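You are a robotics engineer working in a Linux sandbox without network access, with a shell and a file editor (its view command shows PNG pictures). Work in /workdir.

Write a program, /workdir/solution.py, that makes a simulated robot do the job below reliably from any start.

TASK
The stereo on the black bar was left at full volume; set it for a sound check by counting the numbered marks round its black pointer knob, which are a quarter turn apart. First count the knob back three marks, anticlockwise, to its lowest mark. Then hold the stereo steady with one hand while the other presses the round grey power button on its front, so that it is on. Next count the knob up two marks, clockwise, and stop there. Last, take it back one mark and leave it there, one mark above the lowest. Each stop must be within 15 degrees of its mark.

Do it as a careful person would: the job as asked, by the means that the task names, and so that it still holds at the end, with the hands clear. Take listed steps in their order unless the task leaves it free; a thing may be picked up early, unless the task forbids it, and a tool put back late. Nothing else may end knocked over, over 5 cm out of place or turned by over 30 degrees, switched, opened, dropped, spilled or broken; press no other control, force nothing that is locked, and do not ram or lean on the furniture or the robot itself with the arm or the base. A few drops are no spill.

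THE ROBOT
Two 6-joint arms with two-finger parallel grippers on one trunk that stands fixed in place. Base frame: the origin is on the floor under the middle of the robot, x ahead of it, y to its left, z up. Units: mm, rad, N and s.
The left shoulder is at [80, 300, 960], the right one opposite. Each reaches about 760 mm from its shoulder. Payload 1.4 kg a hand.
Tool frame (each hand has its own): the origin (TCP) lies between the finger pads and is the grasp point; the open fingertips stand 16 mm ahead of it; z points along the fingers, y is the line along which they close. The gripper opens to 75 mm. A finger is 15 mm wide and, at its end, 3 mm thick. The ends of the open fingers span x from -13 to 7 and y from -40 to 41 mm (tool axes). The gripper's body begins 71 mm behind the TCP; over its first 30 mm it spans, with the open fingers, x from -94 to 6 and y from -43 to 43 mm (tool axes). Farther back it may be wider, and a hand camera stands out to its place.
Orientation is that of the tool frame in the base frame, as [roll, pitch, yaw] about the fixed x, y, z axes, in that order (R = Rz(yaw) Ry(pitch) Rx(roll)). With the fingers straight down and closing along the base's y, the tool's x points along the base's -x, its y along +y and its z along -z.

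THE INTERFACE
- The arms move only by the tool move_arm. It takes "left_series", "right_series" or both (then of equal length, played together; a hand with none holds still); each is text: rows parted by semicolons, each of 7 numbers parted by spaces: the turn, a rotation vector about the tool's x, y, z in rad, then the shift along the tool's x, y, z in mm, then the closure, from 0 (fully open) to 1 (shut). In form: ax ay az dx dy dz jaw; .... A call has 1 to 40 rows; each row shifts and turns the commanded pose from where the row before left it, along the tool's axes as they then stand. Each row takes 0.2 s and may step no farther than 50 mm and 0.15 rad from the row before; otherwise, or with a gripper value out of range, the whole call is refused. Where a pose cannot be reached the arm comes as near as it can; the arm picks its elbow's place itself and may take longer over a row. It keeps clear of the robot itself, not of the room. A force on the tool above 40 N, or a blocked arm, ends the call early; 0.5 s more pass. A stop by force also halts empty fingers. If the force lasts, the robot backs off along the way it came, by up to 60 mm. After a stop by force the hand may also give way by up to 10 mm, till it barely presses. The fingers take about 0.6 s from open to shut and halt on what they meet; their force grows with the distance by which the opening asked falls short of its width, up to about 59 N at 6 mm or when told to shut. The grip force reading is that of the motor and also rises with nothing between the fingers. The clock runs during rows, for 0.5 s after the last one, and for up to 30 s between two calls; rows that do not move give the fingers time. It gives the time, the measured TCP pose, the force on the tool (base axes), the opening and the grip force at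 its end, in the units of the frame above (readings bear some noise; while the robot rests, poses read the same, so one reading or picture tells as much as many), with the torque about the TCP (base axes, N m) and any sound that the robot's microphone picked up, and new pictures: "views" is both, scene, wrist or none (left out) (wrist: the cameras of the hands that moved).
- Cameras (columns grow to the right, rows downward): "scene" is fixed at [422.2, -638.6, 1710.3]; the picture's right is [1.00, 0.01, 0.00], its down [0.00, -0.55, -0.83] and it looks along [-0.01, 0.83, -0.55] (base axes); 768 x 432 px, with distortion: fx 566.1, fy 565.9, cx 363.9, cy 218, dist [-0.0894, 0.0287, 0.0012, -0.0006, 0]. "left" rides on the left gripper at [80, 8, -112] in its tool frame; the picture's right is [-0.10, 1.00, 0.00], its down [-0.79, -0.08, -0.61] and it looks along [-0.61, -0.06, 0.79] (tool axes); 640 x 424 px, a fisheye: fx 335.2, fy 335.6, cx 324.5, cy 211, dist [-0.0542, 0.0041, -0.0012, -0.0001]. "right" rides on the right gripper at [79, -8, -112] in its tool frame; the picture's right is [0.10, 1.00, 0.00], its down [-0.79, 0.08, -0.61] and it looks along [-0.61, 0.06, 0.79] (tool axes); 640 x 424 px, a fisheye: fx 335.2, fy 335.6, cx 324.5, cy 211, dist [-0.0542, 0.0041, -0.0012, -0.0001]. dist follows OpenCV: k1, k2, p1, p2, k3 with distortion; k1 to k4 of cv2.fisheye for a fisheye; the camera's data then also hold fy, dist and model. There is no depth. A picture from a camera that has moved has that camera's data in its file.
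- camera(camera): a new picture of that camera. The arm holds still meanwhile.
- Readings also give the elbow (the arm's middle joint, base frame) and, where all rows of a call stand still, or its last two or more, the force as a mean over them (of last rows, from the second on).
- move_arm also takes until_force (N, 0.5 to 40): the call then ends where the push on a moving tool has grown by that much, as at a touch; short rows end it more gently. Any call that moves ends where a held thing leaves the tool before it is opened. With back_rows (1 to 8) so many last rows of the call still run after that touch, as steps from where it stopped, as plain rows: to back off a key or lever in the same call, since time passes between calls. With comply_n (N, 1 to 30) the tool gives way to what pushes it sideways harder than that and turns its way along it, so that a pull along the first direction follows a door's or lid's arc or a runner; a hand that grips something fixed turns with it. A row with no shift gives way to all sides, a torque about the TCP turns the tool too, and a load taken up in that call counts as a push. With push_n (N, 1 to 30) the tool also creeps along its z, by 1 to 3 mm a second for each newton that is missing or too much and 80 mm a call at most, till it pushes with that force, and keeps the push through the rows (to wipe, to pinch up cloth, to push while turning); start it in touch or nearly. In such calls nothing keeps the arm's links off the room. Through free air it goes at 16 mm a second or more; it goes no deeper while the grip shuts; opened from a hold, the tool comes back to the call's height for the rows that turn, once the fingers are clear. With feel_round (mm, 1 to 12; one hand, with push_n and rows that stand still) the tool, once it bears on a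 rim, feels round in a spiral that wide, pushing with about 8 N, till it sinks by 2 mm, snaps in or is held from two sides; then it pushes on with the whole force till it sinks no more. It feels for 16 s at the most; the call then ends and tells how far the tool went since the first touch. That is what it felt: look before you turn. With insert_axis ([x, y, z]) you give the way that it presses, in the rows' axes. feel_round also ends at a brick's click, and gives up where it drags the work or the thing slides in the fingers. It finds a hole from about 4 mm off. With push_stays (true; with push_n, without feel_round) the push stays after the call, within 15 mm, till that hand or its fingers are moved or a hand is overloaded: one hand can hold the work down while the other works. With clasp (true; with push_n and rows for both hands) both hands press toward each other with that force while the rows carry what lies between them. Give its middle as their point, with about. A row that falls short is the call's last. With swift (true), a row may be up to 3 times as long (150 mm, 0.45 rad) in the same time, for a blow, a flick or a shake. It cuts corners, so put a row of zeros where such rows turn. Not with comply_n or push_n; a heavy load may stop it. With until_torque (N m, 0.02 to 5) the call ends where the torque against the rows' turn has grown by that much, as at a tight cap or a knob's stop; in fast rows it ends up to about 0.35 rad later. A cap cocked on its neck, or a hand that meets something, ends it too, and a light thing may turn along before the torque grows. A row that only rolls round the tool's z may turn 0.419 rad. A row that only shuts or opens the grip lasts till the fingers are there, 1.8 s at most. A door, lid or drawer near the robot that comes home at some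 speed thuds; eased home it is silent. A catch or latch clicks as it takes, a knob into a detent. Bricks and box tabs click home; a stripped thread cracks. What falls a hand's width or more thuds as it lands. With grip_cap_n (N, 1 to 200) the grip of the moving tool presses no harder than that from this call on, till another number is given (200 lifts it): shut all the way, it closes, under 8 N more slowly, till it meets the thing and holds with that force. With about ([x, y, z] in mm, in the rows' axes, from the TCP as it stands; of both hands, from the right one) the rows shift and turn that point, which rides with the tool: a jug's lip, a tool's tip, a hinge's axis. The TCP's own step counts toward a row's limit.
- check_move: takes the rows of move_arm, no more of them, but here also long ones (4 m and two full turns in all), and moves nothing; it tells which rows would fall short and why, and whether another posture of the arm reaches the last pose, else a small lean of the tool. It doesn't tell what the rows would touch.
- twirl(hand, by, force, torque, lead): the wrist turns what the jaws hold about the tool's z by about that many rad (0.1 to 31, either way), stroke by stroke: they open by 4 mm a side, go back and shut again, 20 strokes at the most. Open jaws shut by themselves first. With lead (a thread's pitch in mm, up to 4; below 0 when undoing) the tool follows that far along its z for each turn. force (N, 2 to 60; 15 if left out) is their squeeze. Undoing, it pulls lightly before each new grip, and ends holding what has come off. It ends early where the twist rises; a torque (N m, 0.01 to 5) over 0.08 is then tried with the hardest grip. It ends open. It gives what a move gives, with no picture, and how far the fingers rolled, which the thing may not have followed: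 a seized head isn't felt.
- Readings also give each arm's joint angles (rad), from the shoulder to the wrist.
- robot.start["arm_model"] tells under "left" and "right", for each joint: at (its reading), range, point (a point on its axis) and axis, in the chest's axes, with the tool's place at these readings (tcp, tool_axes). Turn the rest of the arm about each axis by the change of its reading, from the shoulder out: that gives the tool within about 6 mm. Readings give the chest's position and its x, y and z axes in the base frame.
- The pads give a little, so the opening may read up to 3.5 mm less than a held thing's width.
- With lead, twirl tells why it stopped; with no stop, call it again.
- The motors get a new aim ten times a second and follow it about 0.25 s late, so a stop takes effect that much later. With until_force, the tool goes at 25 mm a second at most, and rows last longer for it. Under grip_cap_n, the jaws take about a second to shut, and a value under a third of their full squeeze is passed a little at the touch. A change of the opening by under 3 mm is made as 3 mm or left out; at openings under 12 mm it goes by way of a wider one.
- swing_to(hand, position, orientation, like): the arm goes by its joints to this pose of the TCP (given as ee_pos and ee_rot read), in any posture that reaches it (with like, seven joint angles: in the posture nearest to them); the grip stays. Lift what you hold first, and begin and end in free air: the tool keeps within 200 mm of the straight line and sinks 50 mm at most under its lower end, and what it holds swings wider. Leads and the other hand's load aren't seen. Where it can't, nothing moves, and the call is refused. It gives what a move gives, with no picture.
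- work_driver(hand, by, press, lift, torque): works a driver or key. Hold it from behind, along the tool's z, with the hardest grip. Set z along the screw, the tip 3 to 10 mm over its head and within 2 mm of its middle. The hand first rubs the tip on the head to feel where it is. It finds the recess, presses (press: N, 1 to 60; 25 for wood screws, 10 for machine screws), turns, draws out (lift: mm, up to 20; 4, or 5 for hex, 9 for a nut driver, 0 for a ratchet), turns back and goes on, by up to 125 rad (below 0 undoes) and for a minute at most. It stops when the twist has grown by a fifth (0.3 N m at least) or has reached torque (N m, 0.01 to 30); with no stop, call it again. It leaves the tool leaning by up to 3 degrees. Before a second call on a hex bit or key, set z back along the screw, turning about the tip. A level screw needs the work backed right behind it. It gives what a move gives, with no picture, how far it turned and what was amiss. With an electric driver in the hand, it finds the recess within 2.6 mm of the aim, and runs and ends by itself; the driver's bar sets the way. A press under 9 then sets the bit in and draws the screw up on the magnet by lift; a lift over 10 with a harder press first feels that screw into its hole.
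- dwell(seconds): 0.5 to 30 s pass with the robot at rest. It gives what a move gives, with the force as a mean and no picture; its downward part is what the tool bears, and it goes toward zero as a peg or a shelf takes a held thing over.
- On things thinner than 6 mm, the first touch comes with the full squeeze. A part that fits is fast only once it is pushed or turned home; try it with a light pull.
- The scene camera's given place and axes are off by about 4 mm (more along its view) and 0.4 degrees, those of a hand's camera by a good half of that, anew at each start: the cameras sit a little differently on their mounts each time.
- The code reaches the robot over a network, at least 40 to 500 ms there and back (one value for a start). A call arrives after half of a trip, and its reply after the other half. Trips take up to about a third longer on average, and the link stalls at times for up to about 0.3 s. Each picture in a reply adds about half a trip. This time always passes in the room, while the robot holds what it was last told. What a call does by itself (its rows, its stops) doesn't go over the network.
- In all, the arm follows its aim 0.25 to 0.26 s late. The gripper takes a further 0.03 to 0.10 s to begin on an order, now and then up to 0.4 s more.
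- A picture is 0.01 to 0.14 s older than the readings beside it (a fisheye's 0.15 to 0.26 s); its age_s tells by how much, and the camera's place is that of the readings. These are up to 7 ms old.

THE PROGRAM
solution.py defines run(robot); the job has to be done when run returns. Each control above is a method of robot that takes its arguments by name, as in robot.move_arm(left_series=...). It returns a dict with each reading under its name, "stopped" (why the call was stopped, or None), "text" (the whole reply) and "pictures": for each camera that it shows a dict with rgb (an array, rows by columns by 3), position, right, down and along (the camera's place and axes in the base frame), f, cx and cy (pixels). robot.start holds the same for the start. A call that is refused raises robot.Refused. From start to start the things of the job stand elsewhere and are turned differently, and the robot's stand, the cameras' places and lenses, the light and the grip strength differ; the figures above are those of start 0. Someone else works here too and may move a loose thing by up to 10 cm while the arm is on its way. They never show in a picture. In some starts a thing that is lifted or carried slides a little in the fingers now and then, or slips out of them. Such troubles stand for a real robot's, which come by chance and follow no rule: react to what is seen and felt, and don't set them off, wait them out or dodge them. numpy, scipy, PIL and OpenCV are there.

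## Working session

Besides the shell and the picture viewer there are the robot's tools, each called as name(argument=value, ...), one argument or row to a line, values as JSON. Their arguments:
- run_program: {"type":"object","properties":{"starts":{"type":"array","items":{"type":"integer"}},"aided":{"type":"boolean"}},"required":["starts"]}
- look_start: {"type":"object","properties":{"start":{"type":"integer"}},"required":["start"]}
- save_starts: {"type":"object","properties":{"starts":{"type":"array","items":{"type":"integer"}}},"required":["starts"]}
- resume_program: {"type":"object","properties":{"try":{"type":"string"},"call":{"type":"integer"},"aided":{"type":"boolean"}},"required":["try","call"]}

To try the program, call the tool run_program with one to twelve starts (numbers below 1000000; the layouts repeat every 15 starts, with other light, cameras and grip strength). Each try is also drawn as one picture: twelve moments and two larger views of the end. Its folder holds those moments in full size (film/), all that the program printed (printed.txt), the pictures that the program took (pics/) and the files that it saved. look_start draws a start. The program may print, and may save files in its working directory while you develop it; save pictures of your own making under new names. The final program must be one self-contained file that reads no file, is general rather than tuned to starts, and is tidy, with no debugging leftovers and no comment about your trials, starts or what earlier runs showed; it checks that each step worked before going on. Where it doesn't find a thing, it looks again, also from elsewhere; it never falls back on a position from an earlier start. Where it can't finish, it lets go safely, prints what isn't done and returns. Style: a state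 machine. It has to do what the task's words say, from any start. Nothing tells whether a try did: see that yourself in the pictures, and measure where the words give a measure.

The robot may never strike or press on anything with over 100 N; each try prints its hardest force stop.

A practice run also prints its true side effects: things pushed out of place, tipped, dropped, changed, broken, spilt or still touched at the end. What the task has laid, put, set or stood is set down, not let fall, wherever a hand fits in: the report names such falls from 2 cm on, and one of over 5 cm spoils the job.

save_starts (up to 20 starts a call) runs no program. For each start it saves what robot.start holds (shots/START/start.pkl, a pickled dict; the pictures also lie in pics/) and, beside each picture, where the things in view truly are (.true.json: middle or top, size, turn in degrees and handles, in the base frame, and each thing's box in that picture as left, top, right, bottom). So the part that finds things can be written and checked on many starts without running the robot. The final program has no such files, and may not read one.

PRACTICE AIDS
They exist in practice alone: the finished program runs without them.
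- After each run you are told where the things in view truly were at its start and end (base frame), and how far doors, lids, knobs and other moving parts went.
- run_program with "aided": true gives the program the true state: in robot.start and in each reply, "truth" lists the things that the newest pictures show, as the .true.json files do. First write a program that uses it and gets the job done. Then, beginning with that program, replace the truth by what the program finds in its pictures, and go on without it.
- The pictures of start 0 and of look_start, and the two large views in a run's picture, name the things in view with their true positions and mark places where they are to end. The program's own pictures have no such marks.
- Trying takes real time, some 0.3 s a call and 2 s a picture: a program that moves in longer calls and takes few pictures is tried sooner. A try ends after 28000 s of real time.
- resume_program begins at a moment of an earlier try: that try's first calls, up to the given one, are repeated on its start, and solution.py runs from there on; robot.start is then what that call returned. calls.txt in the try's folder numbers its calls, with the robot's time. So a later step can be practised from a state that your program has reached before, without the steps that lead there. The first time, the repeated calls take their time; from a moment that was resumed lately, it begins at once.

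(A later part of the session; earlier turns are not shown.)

```bash
cd /workdir && ls . dev src runs && cat dev/build.sh dev/mk.sh dev/logwrap.py && cat src/10_head.py src/20_vision.py
```

```text
.:
dev
pics
runs
shots
solution.py
src
start0

dev:
FV.pkl
V.pkl
base.py
build.sh
common.py
e1.py
e2.py
e3.py
edges.pkl
fitpanel.py
kin.py
lib.py
logwrap.py
looks.pkl
m0.png
m1.png
m2.png
mk.sh
mont.py
scene_fits.pkl
t1.py
t10.py
t11.py
t12.py
t13.py
t14.py
t15.py
t16.py
t17.py
t18.py
t19.py
t2.py
t20.py
t21.py
t22.py
t23.py
t24.py
t25.py
t3.py
t4.py
t5.py
t6.py
t7.py
t8.py
t9.py
vis.py
z.png
z1.py
z2.png

runs:
002_start4
003_start19
006_start4
007_start4
008_start15
008_start16
008_start17
008_start18
008_start20
008_start21
008_start22
008_start23
008_start24
008_start25
008_start26
008_start27
009_start4
010_start16
010_start21

src:
10_head.py
20_vision.py
22_fingers.py
25_bar.py
30_arm.py
40_plan.py
50_hand.py
#!/bin/bash
cd /workdir; cat src/[0-9]*.py > dev/lib.py
#!/bin/bash
cd /workdir; bash dev/build.sh; cat dev/lib.py "$@" dev/logwrap.py > solution.py


# ---- development only
import pickle, traceback, time
np.set_printoptions(suppress=True, precision=1, linewidth=200)
LOG = []
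class Recorder:
    def __init__(self, robot):
        self._robot = robot; self.start = robot.start; self.Refused = robot.Refused
    def __getattr__(self, name):
        f = getattr(self._robot, name)
        def call(**kw):
            r = f(**kw); LOG.append(dict(r, _call=name, _kw=kw)); return r
        return call
_run = run
def run(robot):
    try:
        _run(Recorder(robot))
    except Exception:
        traceback.print_exc(); print(traceback.format_exc())
    pickle.dump(dict(start=robot.start, calls=LOG, notes=globals().get('NOTES')), open('log.pkl', 'wb'))
"""Sets a stereo for a sound check: volume down, power on, two marks up, one back.

The stereo's front panel is found with a model of its edges. Its frame has
x to the right along the front, y into the stereo and z up, with the origin
in the middle of the front. Knob angles are clockwise from straight up, as
seen from the front. Lengths are in mm.
"""
from itertools import product

import cv2
import numpy as np
from scipy.ndimage import map_coordinates, maximum_filter
from scipy.optimize import least_squares
from scipy.spatial.transform import Rotation

HANDS = ("left", "right")
X, Y, Z = np.eye(3)
FULL_OPENING = 75.0

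# The stereo, in the frame of its panel. Rectangles are left, right, bottom, top.
PANEL = (-194.4, 194.2, -51.3, 47.0)
DISPLAY = (-64.5, 44.5, 10.3, 35.7)
PLAY_KEY = (-54.5, -25.5, -33.6, -20.2)
KEY_HEIGHT = 6.0
POWER_BUTTON = np.array([-160.0, -6.5, -12.0])
KNOB = np.array([145.0, 0.0, -2.0])
KNOB_RADIUS, KNOB_DISC_HEIGHT = 19.5, 4.7
RIDGE_HEIGHT, RIDGE_WIDTH = 20.7, 8.0
STEREO_TOP, STEREO_FOOT = 54.0, -62.0
MARKS = np.radians([-135.0, -45.0, 45.0, 135.0])


class Failed(Exception):
    """A step could not be done."""


# ---------------------------------------------------------------- geometry

def turn(vector):
    return Rotation.from_rotvec(vector).as_matrix()


def turn_vector(matrix):
    return Rotation.from_matrix(matrix).as_rotvec()


def unit(vector):
    return vector / np.linalg.norm(vector, axis=-1, keepdims=True)


def wrap(angle):
    return (angle + np.pi) % (2 * np.pi) - np.pi


def square_up(columns):
    left, _, right = np.linalg.svd(np.column_stack(columns))
    return left @ right


class Pose:
    """A rigid transform."""

    def __init__(self, R=np.eye(3), p=np.zeros(3)):
        self.R, self.p = R, np.asarray(p, float)

    def __matmul__(self, other):
        return Pose(self.R @ other.R, self.R @ other.p + self.p)

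    def __call__(self, points):
        return np.asarray(points) @ self.R.T + self.p

    def inverse(self):
        return Pose(self.R.T, -self.R.T @ self.p)

    def shifted(self, vector):
        return Pose(self.R, self.p + vector)

    def turned(self, vector, about):
        R = turn(vector)
        return Pose(R @ self.R, about + R @ (self.p - about))


def tool_pose(reading, hand):
    R = Rotation.from_euler("xyz", reading[hand + "_ee_rot"]).as_matrix()
    return Pose(R, reading[hand + "_ee_pos"])


# ------------------------------------------------------------------ vision

# Hull of one finger in the tool frame; y counts outward from its pad.
FINGER_HULL = np.array([[10, -2, 19], [10, 6, 19], [-5, -2, 19], [15, 30, -52],
                        [15, 30, -75], [-35, -2, -70], [15, -2, -70]], float)


class View:
    """A picture with its lens; a hand's own gripper is masked out."""

    def __init__(self, picture, tool=None, opening=0.0, mount_error=np.zeros(3)):
        self.lens = picture
        self.camera = Pose(square_up([picture[k] for k in ("right", "down", "along")]),
                           picture["position"])
        self.tool, self.opening = tool, opening
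        self.rgb = cv2.GaussianBlur(picture["rgb"].astype(np.float32), (0, 0), 0.8)
        self.grey = self.rgb.mean(axis=2)
        self.green = 3 * self.rgb[..., 1] - 1.5 * (self.rgb[..., 0] + self.rgb[..., 2])
        self.shade = np.log(self.grey + 8)
        self.free = np.zeros(self.grey.shape, np.uint8)
        self.free[4:-4, 4:-4] = 1
        if tool is not None:
            self.mount = (tool.inverse() @ self.camera).shifted(mount_error)
            self.mask_gripper()

    def mask_gripper(self):
        to_camera = self.mount.inverse()
        body = [(x, y, z) for x in (8, -30) for y in (-45, 0, 45) for z in (-62, -100)]
        parts = [(FINGER_HULL + Y * self.opening / 2) * (1, side, 1) for side in (1, -1)]
        for part in parts + [body]:
            hull = cv2.convexHull(self.project(to_camera(part)).astype(np.int32))
            cv2.fillConvexPoly(self.free, hull, 0)
        self.free = cv2.erode(self.free, np.ones((7, 7)))

    def project(self, points):
        """Pixels of points given in the camera's frame."""
        lens, d = self.lens, self.lens["dist"]
        x, y, z = np.moveaxis(points, -1, 0)
        if lens["model"] == "fisheye":
            radius = np.hypot(x, y) + 1e-9
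            angle = np.minimum(np.arctan2(radius, z), 1.5)
            a = angle * angle
            scale = angle * (1 + a * (d[0] + a * (d[1] + a * (d[2] + a * d[3])))) / radius
            x, y = x * scale, y * scale
        else:
            z = np.maximum(z, 0.5 * np.hypot(x, y) + 1e-9)
            x, y = x / z, y / z
            a = x * x + y * y
            scale = 1 + a * (d[0] + a * (d[1] + a * d[4]))
            x, y = (x * scale + 2 * d[2] * x * y + d[3] * (a + 2 * x * x),
                    y * scale + 2 * d[3] * x * y + d[2] * (a + 2 * y * y))
        return np.stack([lens["f"] * x + lens["cx"], lens["fy"] * y + lens["cy"]], axis=-1)

    def ray(self, pixel):
        """Direction of a pixel in the camera's frame."""
        fit = least_squares(lambda v: self.project(np.r_[v, 1.0]) - pixel, np.zeros(2))
        return unit(np.r_[fit.x, 1.0])

    @staticmethod
    def nearest(image, pixels):
        at = np.rint(pixels).astype(int)
        return image[np.clip(at[..., 1], 0, image.shape[0] - 1),
                     np.clip(at[..., 0], 0, image.shape[1] - 1)]

    @staticmethod
    def sample(image, pixels):
        return map_coordinates(image, [pixels[..., 1], pixels[..., 0]], order=1, mode="nearest")

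    def find_edges(self, image, points, along, brighter, reach):
        """Searches across model edges (camera frame) for the steepest rise.

        Gives the pixels found, the edges' normals and the rise there (0: none).
        """
        pixels = self.project(points)
        tangent = unit(self.project(points + along) - pixels)
        normal = tangent[:, ::-1] * (1, -1)
        normal *= np.sign(((self.project(points + brighter) - pixels) * normal).sum(1))[:, None]
        steps = np.arange(-reach - 1, reach + 1.01, 0.5)
        line = pixels[:, None] + normal[:, None] * steps[:, None]
        profile = sum(self.sample(image, line + k * tangent[:, None]) for k in (-1, 0, 1)) / 3
        rise = profile[:, 2:] - profile[:, :-2]
        best = rise[:, 1:-1].argmax(axis=1) + 1
        before, peak, after = (rise[np.arange(len(best)), best + k] for k in (-1, 0, 1))
        offset = steps[best + 1] + 0.25 * (before - after) / np.minimum(before - 2 * peak + after, -1e-6)
        is_peak = (peak >= before) & (peak >= after)
        return pixels + normal * (offset * is_peak)[:, None], normal, peak * is_peak


def rectangle_edges(rectangle, step):
    """Rows of x, z and the outward normal along a rectangle."""
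    left, right, bottom, top = rectangle
    rows = []
    for x in np.linspace(left + 3, right - 3, int((right - left) / step) + 1):
        rows += [(x, bottom, 0, -1), (x, top, 0, 1)]
    for z in np.linspace(bottom + 3, top - 3, int((top - bottom) / step * 1.5) + 1):
        rows += [(left, z, -1, 0), (right, z, 1, 0)]
    return np.array(rows)


class PanelModel:
    """The edges on the stereo's front: outline, display, knob and green key."""

    OUTLINE, SCREEN, DISC, KEY = range(4)

    def __init__(self):
        angles = np.radians(np.arange(0, 360, 9))
        rim = np.column_stack([np.sin(angles), np.cos(angles)])
        parts = [rectangle_edges(PANEL, 10), rectangle_edges(DISPLAY, 6),
                 np.hstack([KNOB[::2] + KNOB_RADIUS * rim, rim]), rectangle_edges(PLAY_KEY, 6)]
        rows = np.vstack(parts)
        self.part = np.concatenate([np.full(len(part), k) for k, part in enumerate(parts)])
        self.points = np.outer(rows[:, 0], X) + np.outer(rows[:, 1], Z)
        self.outward = np.outer(rows[:, 2], X) + np.outer(rows[:, 3], Z)
        self.height = np.array([0, 0, KNOB_DISC_HEIGHT, KEY_HEIGHT])[self.part]
        self.brighter = self.outward * np.array([-1, 1, 1, -1])[self.part, None]

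    def silhouette(self, seen):
        """The edge points for a camera that has the panel at pose `seen`."""
        far_side = ((seen.inverse().p - self.points) * self.outward).sum(axis=1) < 0
        return self.points - np.outer(self.height * far_side, Y)

    def score(self, view, rotations, positions, band):
        """How well each of many panel poses (camera frame) matches the picture."""
        use = np.flatnonzero(self.part != self.KEY)[::2]
        step = self.brighter[use] * band
        pixels = [view.project(np.einsum("kij,nj->kni", rotations, self.points[use] + side)
                               + positions[:, None]) for side in (step, -step)]
        contrast = view.nearest(view.shade, pixels[0]) - view.nearest(view.shade, pixels[1])
        free = view.nearest(view.free, pixels[0]) * view.nearest(view.free, pixels[1])
        weight = np.where(self.part[use] == self.OUTLINE, 1.0, 2.0)
        return (np.tanh(contrast / 0.5) * free) @ weight / weight.sum()

    def edges(self, view, seen, reach):
        points = self.silhouette(seen)
        arguments = (seen(points), np.cross(self.outward, Y) @ seen.R.T, self.brighter @ seen.R.T, reach)
        pixels, normals, rise = view.find_edges(view.grey, *arguments)
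        key = self.part == self.KEY
        pixels[key], _, rise[key] = (found[key] for found in view.find_edges(view.green, *arguments))
        visible = view.nearest(view.free, view.project(seen(points))) > 0
        return points, pixels, normals, visible, visible & (rise > 2)

    def refine(self, view, seen, expected, lean):
        """Fits the pose to the edges. `lean` is the likely error of `expected`'s axes."""
        pixels_per_mm = view.lens["f"] / np.linalg.norm(seen.p)
        for reach in np.clip(pixels_per_mm * np.array([4, 3, 2.5, 1.5, 1]), 2, 5).round():
            points, pixels, normals, visible, found = self.edges(view, seen, reach)

            def moved(x, base=seen):
                return Pose(turn(x[:3] / 200) @ base.R, base.p + x[3:])

            def misses(pose):
                return ((view.project(pose(points)) - pixels) * normals).sum(axis=1)

            def residual(x):
                pose = moved(x)
                miss = misses(pose)[found] / (reach / 5)
                robust = np.sign(miss) * np.sqrt(np.log1p(miss * miss))
                return np.r_[robust, turn_vector(expected.R.T @ pose.R) / lean, 0.02 * x]

            seen = moved(least_squares(residual, np.zeros(6), max_nfev=12).x)
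        return Sighting(view, seen, self.part, visible, found & (np.abs(misses(seen)) < 0.8))

    def search(self, view):
        """Looks for the panel anywhere within the robot's reach, starting from green spots."""
        greenness = cv2.GaussianBlur((view.rgb[..., 1] - view.rgb[..., ::2].max(axis=2))
                                     / (view.grey + 30), (0, 0), 1.0) * view.free
        rows, columns = np.nonzero((greenness == maximum_filter(greenness, 25)) & (greenness > 0.03))
        key = np.array([np.mean(PLAY_KEY[:2]), -KEY_HEIGHT, np.mean(PLAY_KEY[2:])])
        rolls = (0.0,) if view.tool is None else np.radians([-6, -3, 0, 3, 6])
        guesses = []
        for k in np.argsort(-greenness[rows, columns])[:12]:
            ray = view.ray(np.array([columns[k], rows[k]]))
            spots = np.outer(np.geomspace(100, 2500, 110), ray)
            room = view.camera(spots)
            spots = spots[(np.abs(room - (600, 0, 1050)) < (450, 650, 350)).all(axis=1)]
            if not len(spots):
                continue
            axes = np.array([turn(ray * roll) @ view.camera.R.T @ turn(Z * yaw)
                             for yaw in np.radians(np.arange(-170, -9, 2.5)) for roll in rolls])
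            axes = axes[axes[:, :, 1] @ ray > 0.1]
            if not len(axes):
                continue
            rotations = np.repeat(axes, len(spots), axis=0)
            positions = np.tile(spots, (len(axes), 1)) - rotations @ key
            scores = self.score(view, rotations, positions, 5.0)
            guesses.append(self.polish(view, Pose(rotations[scores.argmax()], positions[scores.argmax()])))
        guesses.sort(key=lambda guess: -guess[0])
        lean = np.radians([1.0, 1.5, 10.0] if view.tool is None else [4.0, 4.0, 10.0])
        return best_of([self.refine(view, pose, pose, lean) for _, pose in guesses[:3]])

    def polish(self, view, seen):
        """Improves a rough pose by ever finer grids over place and heading; gives score and pose."""
        grid = np.array(list(product((-2, -1, 0, 1, 2), repeat=4)))
        for size in (1.0, 0.5):
            rotations = seen.R @ turn(np.outer(grid[:, 3], Z) * 0.03 * size)
            positions = seen.p + size * (grid[:, :2] @ [3 * X, 3 * Y] + np.outer(grid[:, 2], 0.015 * seen.p))
            scores = self.score(view, rotations, positions, 4.0)
            seen = Pose(rotations[scores.argmax()], positions[scores.argmax()])
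        return scores.max(), seen

    def track(self, view, expected, span):
        """Finds the panel near the expected pose; the camera may be turned by up to `span`."""
        grid = np.linspace(-span, span, 2 * int(np.ceil(span / 0.014)) + 1)
        turns = turn(np.array(list(product(grid, grid, 0.8 * grid[::2]))))
        rotations = np.tile(turns @ expected.R, (3, 1, 1))
        positions = np.vstack([turns @ (expected.p + depth * expected.R[:, 1]) for depth in (-12, 0, 12)])
        scores = self.score(view, rotations, positions, 3.0)
        start = Pose(rotations[scores.argmax()], positions[scores.argmax()])
        return best_of([self.refine(view, pose, expected, np.radians(3.0)) for pose in (start, expected)])


class Sighting:
    """The panel as fitted in one picture."""

    def __init__(self, view, seen, part, visible, matched):
        self.view, self.seen = view, seen
        self.matches = int(matched.sum())
        self.share = self.matches / max(int(visible.sum()), 1)
        inner = part != PanelModel.OUTLINE
        self.good = (self.matches >= 45 and self.share > 0.55 and matched[inner].sum() >= 10
                     and matched[inner].sum() > 0.4 * visible[inner].sum())

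    def patch(self, image, points):
        """Values of an image at panel points, and which of them are in plain view."""
        pixels = self.view.project(self.seen(points))
        return self.view.sample(image, pixels), self.view.nearest(self.view.free, pixels) > 0


def best_of(sightings):
    return max((s for s in sightings if s.good), key=lambda s: s.matches, default=None)
```

```bash
cd /workdir && cat src/22_fingers.py src/25_bar.py src/30_arm.py
```

```text
# Outer and inner edge of a finger as its hand's camera sees them; y counts outward from the pad.
FINGER_EDGES = (np.array([[6.5, 3.1, 13.0], [6.5, 7.55, -12.2], [6.5, 15.0, -30.0]]),
                np.array([[-8.8, -0.05, 11.0], [-26.5, 0.7, -10.0], [-47.3, 2.25, -32.0]]))


def find_mount_error(view):
    """How far a hand's camera sits off its given place, from the outline of the fingers; or None."""
    points, along, outward, edge_of = [], [], [], []
    for number, (side, (sense, corners)) in enumerate(product((1, -1), zip((1, -1), FINGER_EDGES))):
        for a, b in zip(corners, corners[1:]):
            for point in np.linspace(a, b, 10)[1:-1]:
                points.append((point + Y * view.opening / 2) * (1, side, 1))
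                along.append(unit(b - a) * (1, side, 1))
                outward.append(Y * side * sense)
                edge_of.append(number)
    points = view.mount.inverse()(points)
    along, outward = along @ view.mount.R, outward @ view.mount.R

    shifts = np.array(list(product(np.arange(-9, 9.1), np.arange(-9, 9.1), np.arange(-12, 12.1, 3))))
    outside, inside = (view.nearest(view.shade, view.project(points + step + shifts[:, None]))
                       for step in (outward, -outward))
    shift = shifts[np.tanh((outside - inside) / 0.7).sum(axis=1).argmax()]
    for reach in (4, 2, 2):
        pixels, normals, rise = view.find_edges(view.grey, points + shift, along, outward, reach)

        def misses(x):
            return ((view.project(points + x) - pixels) * normals).sum(axis=1)

        shift = least_squares(lambda x: np.r_[misses(x)[rise > 6], 0.05 * x], shift,
                              loss="cauchy", f_scale=0.1 * reach).x
    matched = (rise > 6) & (np.abs(misses(shift)) < 0.7)
    per_edge = np.bincount(edge_of, matched)
    return -view.mount.R @ shift if per_edge.min() >= 3 and per_edge.sum() >= 36 else None


def read_pointer(sighting):
    """The angle of the white line on the knob's ridge, or None."""
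    angles = np.radians(np.arange(-180.0, 180.0))[:, None, None]
    radial, across = X * np.sin(angles) + Z * np.cos(angles), X * np.cos(angles) - Z * np.sin(angles)
    line = KNOB - Y * RIDGE_HEIGHT + radial * np.linspace(6, 16.5, 8)[:, None]
    (middle, free), (left, _), (right, _) = (sighting.patch(sighting.view.shade, line + across * side)
                                             for side in (0, -2.6, 2.6))
    contrast = np.percentile((middle - np.maximum(left, right)) * free, 30, axis=1)
    best = contrast.argmax()
    if contrast[best] < 0.25:
        return None
    near = np.arange(-14, 15)
    profile = (middle - (left + right) / 2).mean(axis=1).take(best + near, mode="wrap")
    weight = np.maximum(profile - 0.4 * profile.max(), 0)
    return wrap(angles[best, 0, 0] + np.radians(near @ weight / weight.sum()))


def find_bar_edge(view, panel):
    """The bar's front edge as (inward normal, offset) in the panel's frame, or None.

    Going outward over the bar's top, the edge is the first long straight line
    at which the picture darkens. Missing it gives a slat below, which errs on the safe side.
    """
    seen = view.camera.inverse() @ panel
    eye = seen.inverse().p
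    along, depths = np.arange(-340.0, 341, 8), np.arange(40.0, -340, -2)
    grid = along[:, None] * X + depths[:, None, None] * Y + STEREO_FOOT * Z
    best_energy, edge = 0.0, None
    for angle in np.radians(np.arange(-25, 25.1, 0.5)):
        R = turn(Z * angle)
        points = grid @ R.T
        pixels = view.project(seen(points))
        usable = view.nearest(view.free, pixels) > 0
        for height in (0, 30, 60, 90, 115):
            above = points + (eye - points) * height / (eye[2] - STEREO_FOOT)
            usable &= (np.abs(above[..., 0]) > 212) | (above[..., 1] < -10)
        shade = view.sample(view.shade, pixels)
        usable = usable[:-4] & usable[4:]
        drops = np.ma.median(np.ma.array(shade[:-4] - shade[4:], mask=~usable), axis=1).filled(0)
        drops *= usable.sum(axis=1) >= 16
        energy, lines = np.tanh((drops / 0.3) ** 2).sum(), np.flatnonzero(drops > 0.17)
        if energy > best_energy and len(lines):
            best_energy, edge = energy, (R @ Y, depths[lines[0] + 4])
    return edge


# -------------------------------------------------------------- kinematics

# Balls (x, y, z, radius) that enclose a hand, in its tool frame.
FINGER_BALLS = np.array([[0, 2, 7, 9], [-2, 4, -8, 10], [-6, 9, -33, 17], [-8, 11, -58, 20]], float)
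LEVER_BALLS = np.array([[-45, 8, -68, 16], [-78, 8, -68, 16]], float)
HAND_BALLS = np.array([[x, y, -86, 19] for x in (-10, -44, -78) for y in (-27, 27)]
                      + [[-44, 0, -120, 33], [-44, 0, -160, 36], [10, 0, -118, 10],
                         [35, 0, -118, 10], [58, 0, -118, 10]], float)
CAMERA_RADIUS = 19.0
DRAWN_IN = np.array([-0.8, 1.9, 1.25, np.pi / 2, 0.0])    # all joints but the first, at home


class Arm:
    """Forward and inverse kinematics: yaw, three pitch joints, wrist swing and roll."""

    def __init__(self, start, hand):
        self.hand, model = hand, start["arm_model"][hand]
        self.joints = [k for k, axis in enumerate(model["axis"]) if np.any(axis)]
        self.limits = np.array(model["range"])[self.joints]
        chest = Pose(square_up(start["chest axes"]), start["chest position"])
        upright = np.array([0, 0, 0, 0, np.pi / 2, 0])
        moved, points, axes = chest, [], []
        for k, angle in zip(self.joints, upright):
            axis, point = unit(np.array(model["axis"][k])), np.array(model["point"][k])
            points.append(moved(point))
            axes.append(moved.R @ axis)
            moved = moved @ Pose().turned(axis * (angle - model["at"][k]), point)
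        base, shoulder, elbow, wrist, swing, roll = points
        self.side = np.sign(axes[0][2])
        self.base = np.array([base[0], base[1], shoulder[2]])
        self.offset = shoulder[0] - base[0]
        self.upper = elbow[2] - shoulder[2]
        self.fore = np.linalg.norm(wrist - elbow)
        self.kink = np.arctan2(elbow[0] - wrist[0], wrist[2] - elbow[2])
        self.link = swing[2] - wrist[2]
        self.tcp = (moved(model["tcp"]) - (roll[0], roll[1], swing[2])) * (1, 0, 1)
        eye = tool_pose(start, hand).inverse()(start["pictures"][hand]["position"])
        self.camera_ball = np.r_[eye + (5, 0, -7), CAMERA_RADIUS]
        self.home = np.r_[self.solve(tool_pose(start, hand))[0][0], DRAWN_IN]
        self.at_home = self.balls(self.home, FULL_OPENING)

    def chain(self, q):
        """The tool's pose and the places of shoulder, elbow, wrist and wrist motor."""
        def pitched(angle):
            return np.array([np.sin(angle), 0, np.cos(angle)])

        plane = Pose(turn(Z * self.side * q[0]), self.base)
        pitch = q[1] + q[2] + q[3]
        shoulder = X * self.offset
        elbow = shoulder + self.upper * pitched(q[1])
        wrist = elbow + self.fore * pitched(q[1] + q[2] - self.kink)
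        centre = wrist + self.link * pitched(pitch)
        R = Rotation.from_euler("YXZ", [pitch, self.side * (q[4] - np.pi / 2), self.side * q[5]]).as_matrix()
        motor = centre + 62 * pitched(pitch - np.pi / 2)
        return plane @ Pose(R, centre + R @ self.tcp), plane([shoulder, elbow, wrist, motor])

    def tool(self, q):
        return self.chain(q)[0]

    def solve(self, tool):
        """Joint angles for a tool pose, elbow up, and how far (rad) they are from any limit."""
        centre = tool(-self.tcp) - self.base
        yaw = np.arctan2(centre[1], centre[0])
        M = turn(-Z * yaw) @ tool.R
        pitch = np.arctan2(M[0, 2], M[2, 2]) % (2 * np.pi)
        swing, roll = np.arcsin(np.clip(-M[1, 2], -1, 1)), np.arctan2(M[1, 0], M[1, 1])
        out = np.hypot(centre[0], centre[1]) - self.offset - self.link * np.sin(pitch)
        up = centre[2] - self.link * np.cos(pitch)
        cosine = (out * out + up * up - self.upper ** 2 - self.fore ** 2) / (2 * self.upper * self.fore)
        bend = np.arccos(np.clip(cosine, -1, 1))
        lift = np.arctan2(out, up) - np.arctan2(self.fore * np.sin(bend), self.upper + self.fore * np.cos(bend))
        q = np.array([self.side * yaw, lift, bend + self.kink, pitch - lift - bend - self.kink,
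                      np.pi / 2 + self.side * swing, self.side * roll])
        stretch = (1 - cosine) * 1.3
        return q, min(stretch, np.pi / 2 - abs(swing) - 0.25,
                      (q - self.limits[:, 0]).min(), (self.limits[:, 1] - q).min())

    def balls(self, q, opening, fingers=True):
        """Balls (x, y, z, radius) that enclose the arm."""
        tool, (shoulder, elbow, wrist, motor) = self.chain(q)
        jaw = np.vstack([FINGER_BALLS, LEVER_BALLS] if fingers else LEVER_BALLS) + (0, opening / 2, 0, 0)
        hand = np.vstack([jaw, jaw * (1, -1, 1, 1), HAND_BALLS, self.camera_ball])
        links = np.vstack([np.linspace(shoulder, elbow, 5), np.linspace(elbow, wrist, 6)[1:], motor])
        radii = np.r_[hand[:, 3], np.full(len(links), 42.0)]
        return np.column_stack([np.vstack([tool(hand[:, :3]), links]), radii])
```

```bash
cd /workdir && cat src/40_plan.py src/50_hand.py
```

```text
# ---------------------------------------------------------------- planning

GRIP_POINT = np.array([-1.0, 0.0, 9.0])    # tool point that is put on the knob's axis
FINGERTIP = np.array([1.0, 0.0, 15.5])     # tool point that presses
GRIP_DEPTH = 17.0                          # the grip point's distance from the panel
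KNOB_OPENING = 62.0
STROKE = np.pi / 4                         # the hand rolls this far to either side of upright
NEAR, FAR_OFF = 20.0, 60.0                 # distances from the work for aiming and for a first look
HOVER = 25.0                               # height over the stereo from which the holding hand sinks


def facing(tilt, yaw=0.0):
    """Tool axes that point into the stereo, tilted down, with the camera underneath."""
    return turn(Z * yaw) @ turn(-X * tilt) @ np.column_stack([-Z, -X, Y])


def placed(R, tool_point, target):
    return Pose(R, target - R @ tool_point)


def knob_pose(tilt, roll, standoff=0.0):
    """The tool at the knob, rolled round the knob's axis."""
    return placed(turn(Y * roll) @ facing(tilt), GRIP_POINT, KNOB - Y * (GRIP_DEPTH + standoff))


def box_distance(points, low, high):
    beyond = np.maximum(np.subtract(low, points), np.subtract(points, high))
    return np.linalg.norm(np.maximum(beyond, 0), axis=1) + np.minimum(beyond.max(axis=1), 0)


def gap(balls, other_balls):
    distances = np.linalg.norm(balls[:, None, :3] - other_balls[:, :3], axis=2)
    return (distances - balls[:, 3:] - other_balls[:, 3]).min()


class Site:
    """The stereo, the bar under it and the room kept free for the speakers beside it."""

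    def __init__(self, panel, bar_edge):
        self.panel, self.to_panel = panel, panel.inverse()
        self.inward, self.edge = bar_edge

    def clearance(self, balls):
        far, points = 1e4, self.to_panel(balls[:, :3])
        on_bar = np.column_stack([np.abs(points[:, 0]), points @ self.inward - self.edge, points[:, 2]])
        distances = [box_distance(points, (-200, 0, STEREO_FOOT), (200, 260, STEREO_TOP)),
                     box_distance(points, (-72, 12, 0), (72, 140, 74)),
                     box_distance(on_bar, (-far, 0, -far), (far, far, STEREO_FOOT)),
                     box_distance(on_bar, (345, 20, -far), (far, far, 290))]
        return (np.min(distances, axis=0) - balls[:, 3]).min()


class Stance:
    """How one arm does a step: the poses it passes after leaving home, and what it has to spare.

    The ease is 1 with all the wanted joint travel and clearance, and below 0 if it can't be done.
    """

    def __init__(self, site, arm, poses, opening, liking, **details):
        self.arm, self.poses, self.details = arm, poses, details
        solutions = [arm.solve(site.panel @ pose) for pose in poses]
        self.ease = min(1.0, min(spare for _, spare in solutions) / 0.25)
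        if self.ease > 0:
            work = [arm.balls(q, opening, fingers=False) for q, _ in solutions]
            first = solutions[0][0]
            turned = np.r_[first[0], DRAWN_IN]
            way = [arm.balls(q, opening) for q in np.linspace(turned, first, 7)[:-1]]
            self.at_work, self.swept = work[-1], np.vstack(work + way)
            self.ease = min(self.ease, site.clearance(self.swept) / 25)
        self.merit = self.ease + liking


def feasible(stances, arms, count):
    """The best stances that keep clear of the other arm at its home."""
    stances = sorted((s for s in stances if s.ease > 0), key=lambda s: -s.merit)[:count]
    for stance in stances:
        other = next(arm for arm in arms if arm is not stance.arm)
        stance.merit -= max(0.0, stance.ease - gap(stance.swept, other.at_home) / 50)
    return [s for s in stances if s.merit > -0.3]


def plan_knob(site, arms):
    """The stance with which a stroke on the knob has most to spare."""
    rolls = np.linspace(-STROKE - 0.1, STROKE + 0.1, 5)
    stances = [Stance(site, arm, [knob_pose(tilt, 0, FAR_OFF)]
                      + [knob_pose(tilt, roll, standoff) for standoff in (NEAR + 10, 0) for roll in rolls],
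                      KNOB_OPENING, -0.2 * abs(tilt - 0.45), tilt=tilt)
               for arm, tilt in product(arms, np.radians(np.arange(-5, 41, 2.5)))]
    return max(feasible(stances, arms, 20), key=lambda s: s.merit, default=None)


def plan_power(site, arms):
    """Stances for holding the stereo down and for pressing its power button."""
    holds, presses = [], []
    for arm in arms:
        stances = []
        for tilt, yaw, x, y in product(np.radians([0, 5, 10, 15, 25, 35, 45]), np.radians(np.arange(-60, 61, 15)),
                                       (-150, 150), (30, 50, 70)):
            contact = placed(facing(tilt, yaw), FINGERTIP, np.array([x, y, STEREO_TOP]))
            hover = contact.shifted(Z * HOVER)
            poses = [hover.shifted(-Y * (y + 70)), hover, contact]
            stances.append(Stance(site, arm, poses, 0.0, 0.003 * (y - 70) - 0.15 * abs(yaw) - 0.4 * abs(tilt - 0.6),
                                  contact=contact))
        holds += feasible(stances, arms, 60)
        stances = []
        for tilt, yaw in product(np.radians(np.arange(0, 36, 5)), np.radians(np.arange(-35, 36, 5))):
            contact = placed(facing(tilt, yaw), FINGERTIP, POWER_BUTTON)
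            poses = [contact.shifted(-Y * standoff) for standoff in (FAR_OFF, NEAR, 0)]
            stances.append(Stance(site, arm, poses, 0.0, -0.5 * abs(yaw) - 0.3 * abs(tilt - 0.3), contact=contact))
        presses += feasible(stances, arms, 12)
    pairs = []
    for hold, press in product(holds, presses):
        if hold.arm is not press.arm:
            apart = min(1.0, gap(hold.at_work, press.swept) / 60)
            if apart > 0.3:
                pairs.append((min(hold.merit, press.merit, apart) + 0.3 * (hold.merit + press.merit), hold, press))
    return max(pairs, key=lambda pair: pair[0])[1:] if pairs else None


# ------------------------------------------------------------------ motion

PLAY = np.array([2, 7.5, 5.5, 3.5, 2.5, 3]) / 1000    # rad by which friction lets a joint trail its command
MODEL = PanelModel()


def difference(pose, other):
    """Distance and angle between two poses."""
    return np.linalg.norm(other.p - pose.p), np.linalg.norm(turn_vector(pose.R.T @ other.R))


def blend(pose, other, share):
    return Pose(pose.R @ turn(share * turn_vector(pose.R.T @ other.R)), pose.p + share * (other.p - pose.p))


class Hand:
    """Drives one arm by its readings and keeps track of the panel as its camera sees it.

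    The readings are off by an amount that depends on the posture, so `panel`
    is where the panel appears to be in their terms, renewed with every look.
    """

    def __init__(self, robot, name):
        self.robot, self.name, self.arm = robot, name, Arm(robot.start, name)
        self.read(robot.start)
        self.command, self.lead = self.q, np.zeros(6)
        self.closure = 0.0
        self.mount_error = np.zeros(3)
        self.panel = None

    def read(self, reply):
        self.reply = reply
        self.pose = tool_pose(reply, self.name)
        self.q = self.arm.solve(self.pose)[0]
        self.width = reply[self.name + "_width"]

    def send(self, rows, **options):
        series = "; ".join(" ".join(f"{value:.5f}" for value in (*row, self.closure)) for row in rows)
        self.read(self.robot.move_arm(**{self.name + "_series": series}, **options))

    def wait(self, rows, **options):
        self.send(np.zeros((rows, 6)), **options)

    def set_opening(self, width):
        self.closure = 1 - width / FULL_OPENING

    def follow(self, path):
        """Moves through joint positions; each joint's command leads it by its play."""
        rows, last, sag = [], self.q, self.command - self.lead - self.q
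        for q in path:
            self.lead = np.clip(self.lead + 5 * (q - last), -PLAY, PLAY)
            command = q + sag + self.lead
            step = self.arm.tool(self.command).inverse() @ self.arm.tool(command)
            rows.append(np.r_[turn_vector(step.R), step.p])
            last, self.command = q, command
        for first in range(0, len(rows), 40):
            self.send(rows[first:first + 40])
            if self.reply["stopped"]:
                self.command, self.lead = self.q, np.zeros(6)
                raise Failed(f"the {self.name} arm was stopped: {self.reply['stopped']}")

    def joint_path(self, *stops):
        path, last = [], self.q
        for stop in stops:
            poses = [self.arm.tool(q) for q in np.linspace(last, stop, 9)]
            pace = np.max([difference(*pair) for pair in zip(poses, poses[1:])], axis=0) / (25, 0.08)
            path += list(np.linspace(last, stop, int(8 * pace.max()) + 2)[1:])
            last = stop
        return path

    def straight_path(self, *stops, step=10.0):
        path, last = [], self.pose
        for stop in stops:
            count = int(np.max(np.divide(difference(last, stop), (step, 0.08)))) + 1
            path += [self.arm.solve(blend(last, stop, k / count))[0] for k in range(1, count + 1)]
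            last = stop
        return path

    def go_home(self):
        """Draws the arm in; the closing swing also makes its commanded pose known exactly."""
        self.follow(self.joint_path(np.r_[self.q[0], DRAWN_IN]))
        home, like = self.arm.tool(self.arm.home), np.zeros(7)
        like[self.arm.joints] = self.arm.home
        try:
            self.read(self.robot.swing_to(hand=self.name, position=list(home.p), like=list(like),
                                          orientation=list(Rotation.from_matrix(home.R).as_euler("xyz"))))
            self.command, self.lead = self.arm.home, np.clip(self.arm.home - self.q, -PLAY, PLAY)
        except self.robot.Refused:
            self.follow(self.joint_path(self.arm.home))

    def glide(self, goal, step=10.0):
        """Goes straight to a pose in the panel's frame and makes up for what friction leaves."""
        for _ in range(4):
            self.follow(self.straight_path(self.panel @ goal, step=step))
            distance, angle = difference(self.place(), goal)
            if distance < 1.2 and angle < 0.012:
                break

    def look(self, span=0.04):
        """Takes a picture and fits the panel in it; gives the sighting or None."""
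        self.wait(1, views="wrist")
        view = View(self.reply["pictures"][self.name], self.pose, self.width, self.mount_error)
        camera = self.pose @ view.mount
        sighting = MODEL.track(view, camera.inverse() @ self.panel, span)
        if sighting:
            self.panel = camera @ sighting.seen
        return sighting

    def place(self):
        """The tool's pose in the panel's frame."""
        return self.panel.inverse() @ self.pose
```

```bash
cd /workdir && cat dev/e2.py dev/e3.py dev/common.py dev/mont.py
```

```text
NOTES=[]
def run(robot):
    hands={n:Hand(robot,n) for n in HANDS}
    for h in hands.values(): h.go_home()
    v=View(robot.camera(camera='scene')['pictures']['scene']); g=MODEL.search(v); P=v.camera@g.seen
    P=Pose(turn(Z*np.arctan2(P.R[1,0],P.R[0,0])),P.p); edge=find_bar_edge(v,P)
    site=Site(P,edge); arms=[h.arm for h in hands.values()]
    k=plan_knob(site,arms); hold,press=plan_power(site,arms)
    def rep(tag,h,goal=None):
        r=h.reply; pl=h.place(); o=f"{len(LOG)} {tag}: w {h.width} gf {r[h.name+'_grasp_force']} F {h.panel.R.T@r[h.name+'_wrist_force']} M {np.round(h.panel.R.T@r[h.name+'_moment'],2).tolist()}"
        if goal: o+=f" err {pl.p-goal.p} {np.degrees(turn_vector(pl.R@goal.R.T))}"
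        extra=[l for l in r['text'].split('\n') if not l.startswith(('left','right','clock','chest'))]
        print(o,extra or '')
    def arrive(st):
        h=hands[st.arm.hand]; h.panel=P; h.set_opening(44); q=h.arm.solve(P@st.poses[0])[0]
        h.follow(h.joint_path(np.r_[q[0],DRAWN_IN],q)); s=h.look(0.12); e=find_mount_error(s.view); print('mount',e)
        if e is not None: h.mount_error=h.mount_error+e
        h.glide(st.poses[0]); return h,h.look()
    h,s=arrive(k); tilt=k.details['tilt']; pointer=read_pointer(s); print('pointer',np.degrees(pointer))
    h.set_opening(KNOB_OPENING); roll=0; ends={}
    def sweep(a,b,off):
        h.follow(h.straight_path(*[h.panel@knob_pose(tilt,r,off) for r in np.linspace(a,b,9)]))
    for r in (-STROKE,STROKE):
        sweep(roll,r,NEAR); roll=r; s=h.look(0.06); ends[r>0]=h.panel; rep('end',h,knob_pose(tilt,r,NEAR)); print(np.degrees(read_pointer(s) or 99))
    for target in MARKS[[2,1,0]]+np.radians([0,0,2]):
        r0=(pointer+0.6)%(np.pi/2)-0.6
        if abs(r0-roll)>0.2: sweep(roll,r0,12); h.look(0.06)
        g=knob_pose(tilt,r0); h.glide(knob_pose(tilt,r0,12)); h.glide(g); s=h.look(); rep('at knob',h,g); print(np.degrees(read_pointer(s) or 99))
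        h.closure=1; h.wait(2,grip_cap_n=20); s=h.look(); rep('gripped',h,g)
        held=h.place(); A=h.panel; B=ends[False]@ends[True].inverse()@A; d=target-pointer
        h.follow(h.straight_path(*[blend(A,B,t)@held.turned(Y*d*t,KNOB) for t in np.linspace(0,1,9)[1:]])); h.panel=B
        s=h.look(); rep('turned',h,held.turned(Y*d,KNOB)); 
        h.set_opening(KNOB_OPENING); h.wait(2); s=h.look(); rep('opened',h,held.turned(Y*d,KNOB)); roll=r0+d
        a=read_pointer(s); pointer=target if a is None else a; print('pointer',a and np.degrees(a))
    h.glide(knob_pose(tilt,roll,NEAR)); sweep(roll,0,NEAR); h.glide(k.poses[0]); h.go_home()
    h,s=arrive(hold); h.closure=1; h.glide(hold.poses[1]); c=hold.details['contact']; h.glide(c.shifted(Z*8)); s=h.look(); rep('over top',h,c)
    down=list(h.place().R.T@-Z)
    h.wait(15,push_n=12,insert_axis=down,push_stays=True); rep('pushed',h,c)
    g,s=arrive(press); g.closure=1; c2=press.details['contact']; g.glide(press.poses[1]); g.look(); g.glide(c2.shifted(-Y*5)); g.look(); rep('before',g,c2)
    g.wait(12,push_n=10,insert_axis=list(g.place().R.T@Y),views='both'); rep('pressed',g,c2)
    h.read(g.reply); rep('holder',h,c)
    g.wait(3); rep('after',g,c2); g.look(); rep('seen',g,c2)
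    g.command,g.lead=g.q,np.zeros(6); g.follow(g.straight_path(g.panel@press.poses[0])); g.look(); rep('back',g,press.poses[0])
    g.go_home(); h.read(g.reply); rep('holder',h,c); h.command,h.lead=h.q,np.zeros(6)
    h.follow(h.straight_path(h.panel@hold.poses[1].shifted(Z*15))); rep('lifted',h,hold.poses[1].shifted(Z*15)); h.glide(hold.poses[1]); h.glide(hold.poses[0]); h.go_home()
    robot.camera(camera='scene')
NOTES=[]
K=np.array([80,80,80,10,10,10.])
def jac(arm,q,pt):
    T=arm.tool(q); J=[]
    for d in np.eye(6)*1e-4:
        U=arm.tool(q+d); J.append(np.r_[(U(pt)-T(pt))/1000,turn_vector(U.R@T.R.T)]/1e-4)
    return np.array(J)
def run(robot):
    hands={n:Hand(robot,n) for n in HANDS}
    for h in hands.values(): h.go_home()
    v=View(robot.camera(camera='scene')['pictures']['scene']); g=MODEL.search(v); P=v.camera@g.seen
    P=Pose(turn(Z*np.arctan2(P.R[1,0],P.R[0,0])),P.p); edge=find_bar_edge(v,P)
    site=Site(P,edge); arms=[h.arm for h in hands.values()]
    hold,press=plan_power(site,arms)
    def rep(tag,h,goal):
        r=h.reply; pl=h.place(); tau=jac(h.arm,h.q,np.zeros(3))@np.r_[r[h.name+'_wrist_force'],r[h.name+'_moment']]; e=h.command-h.q
        print(f"{len(LOG)} {tag}: F {h.panel.R.T@r[h.name+'_wrist_force']} err {pl(FINGERTIP)-goal(FINGERTIP)} {np.degrees(turn_vector(pl.R@goal.R.T))} K",[round(-t/x) if abs(x)>0.025 else None for t,x in zip(tau,e)],r.get('heard') or '')
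    def arrive(st):
        h=hands[st.arm.hand]; h.panel=P; h.set_opening(44); q=h.arm.solve(P@st.poses[0])[0]
        h.follow(h.joint_path(np.r_[q[0],DRAWN_IN],q)); s=h.look(0.12); e=find_mount_error(s.view)
        if e is not None: h.mount_error=h.mount_error+e
        h.load=np.zeros(6); h.glide(st.poses[0]); h.closure=1; h.wait(1,grip_cap_n=20); h.look(); return h
    def push(h,F):
        load=jac(h.arm,h.q,FINGERTIP)[:,:3]@h.panel.R@F/K
        h.follow(h.joint_path(h.q+(load-h.load)*.3,h.q+(load-h.load)*.6,h.q+load-h.load)); h.load=load
    h=arrive(hold); h.glide(hold.poses[1]); c=hold.details['contact']; h.glide(c.shifted(Z*8)); h.look(); rep('over top',h,c)
    h.follow(h.straight_path(h.panel@c.shifted(-Z*2),step=3)); rep('touch',h,c)
    for f in (5,10): push(h,-Z*f); rep(f'hold {f}',h,c)
    h.look(); rep('seen',h,c)
    g=arrive(press); c2=press.details['contact']; g.glide(press.poses[1]); g.look(); g.glide(c2.shifted(-Y*6)); g.look(); rep('before',g,c2)
    g.follow(g.straight_path(g.panel@c2.shifted(Y*1),step=3)); rep('touch',g,c2)
    for f in (3,6,10,15,21,27): push(g,Y*f); rep(f'press {f}',g,c2)
    g.look(); rep('seen',g,c2); push(g,Y*0); rep('unloaded',g,c2)
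    g.glide(press.poses[0]); g.look()
    g.go_home(); h.read(g.reply); rep('holder',h,c); push(h,Z*0); rep('unloaded',h,c)
    h.glide(hold.poses[1]); h.glide(hold.poses[0]); h.go_home()
    robot.camera(camera='scene')
import sys,pickle,json,time; sys.path.insert(0,'/workdir/dev')
from lib import *
def truth(s):
    T={}
    for c in ('scene','left','right'):
        for t in json.load(open(f'/workdir/shots/{s}/pics/000_{c}.true.json'))['things']: T[t['name']]=t
    return T
def true_panel(T):
    K=np.array(T['stereo volume knob']['pivot']); ax=unit(np.array(T['stereo volume knob']['axis']))
    st=T['stereo']; R=turn(Z*np.radians(st['yaw']))
    return Pose(R,K-R@KNOB)
def start(s): return pickle.load(open(f'/workdir/shots/{s}/start.pkl','rb'))
import sys,pickle,cv2,numpy as np
log=pickle.load(open(sys.argv[1]+'/log.pkl','rb'))['calls']
ims=[]
for a in sys.argv[2:]:
    i=int(a)-1
    for name,p in log[i].get('pictures',{}).items():
        im=p['rgb'][:,:,::-1]; im=im if name=='scene' else im[::-1,::-1]
        im=(255*(im/255.)**0.7).astype(np.uint8); im=cv2.resize(im,(640,424)); cv2.putText(im,f'{a} {name}',(10,30),0,1,(0,255,255),2); ims.append(im)
while len(ims)%3: ims.append(ims[0]*0)
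cv2.imwrite('/workdir/dev/m0.png',np.vstack([np.hstack(ims[i:i+3]) for i in range(0,len(ims),3)]))
```

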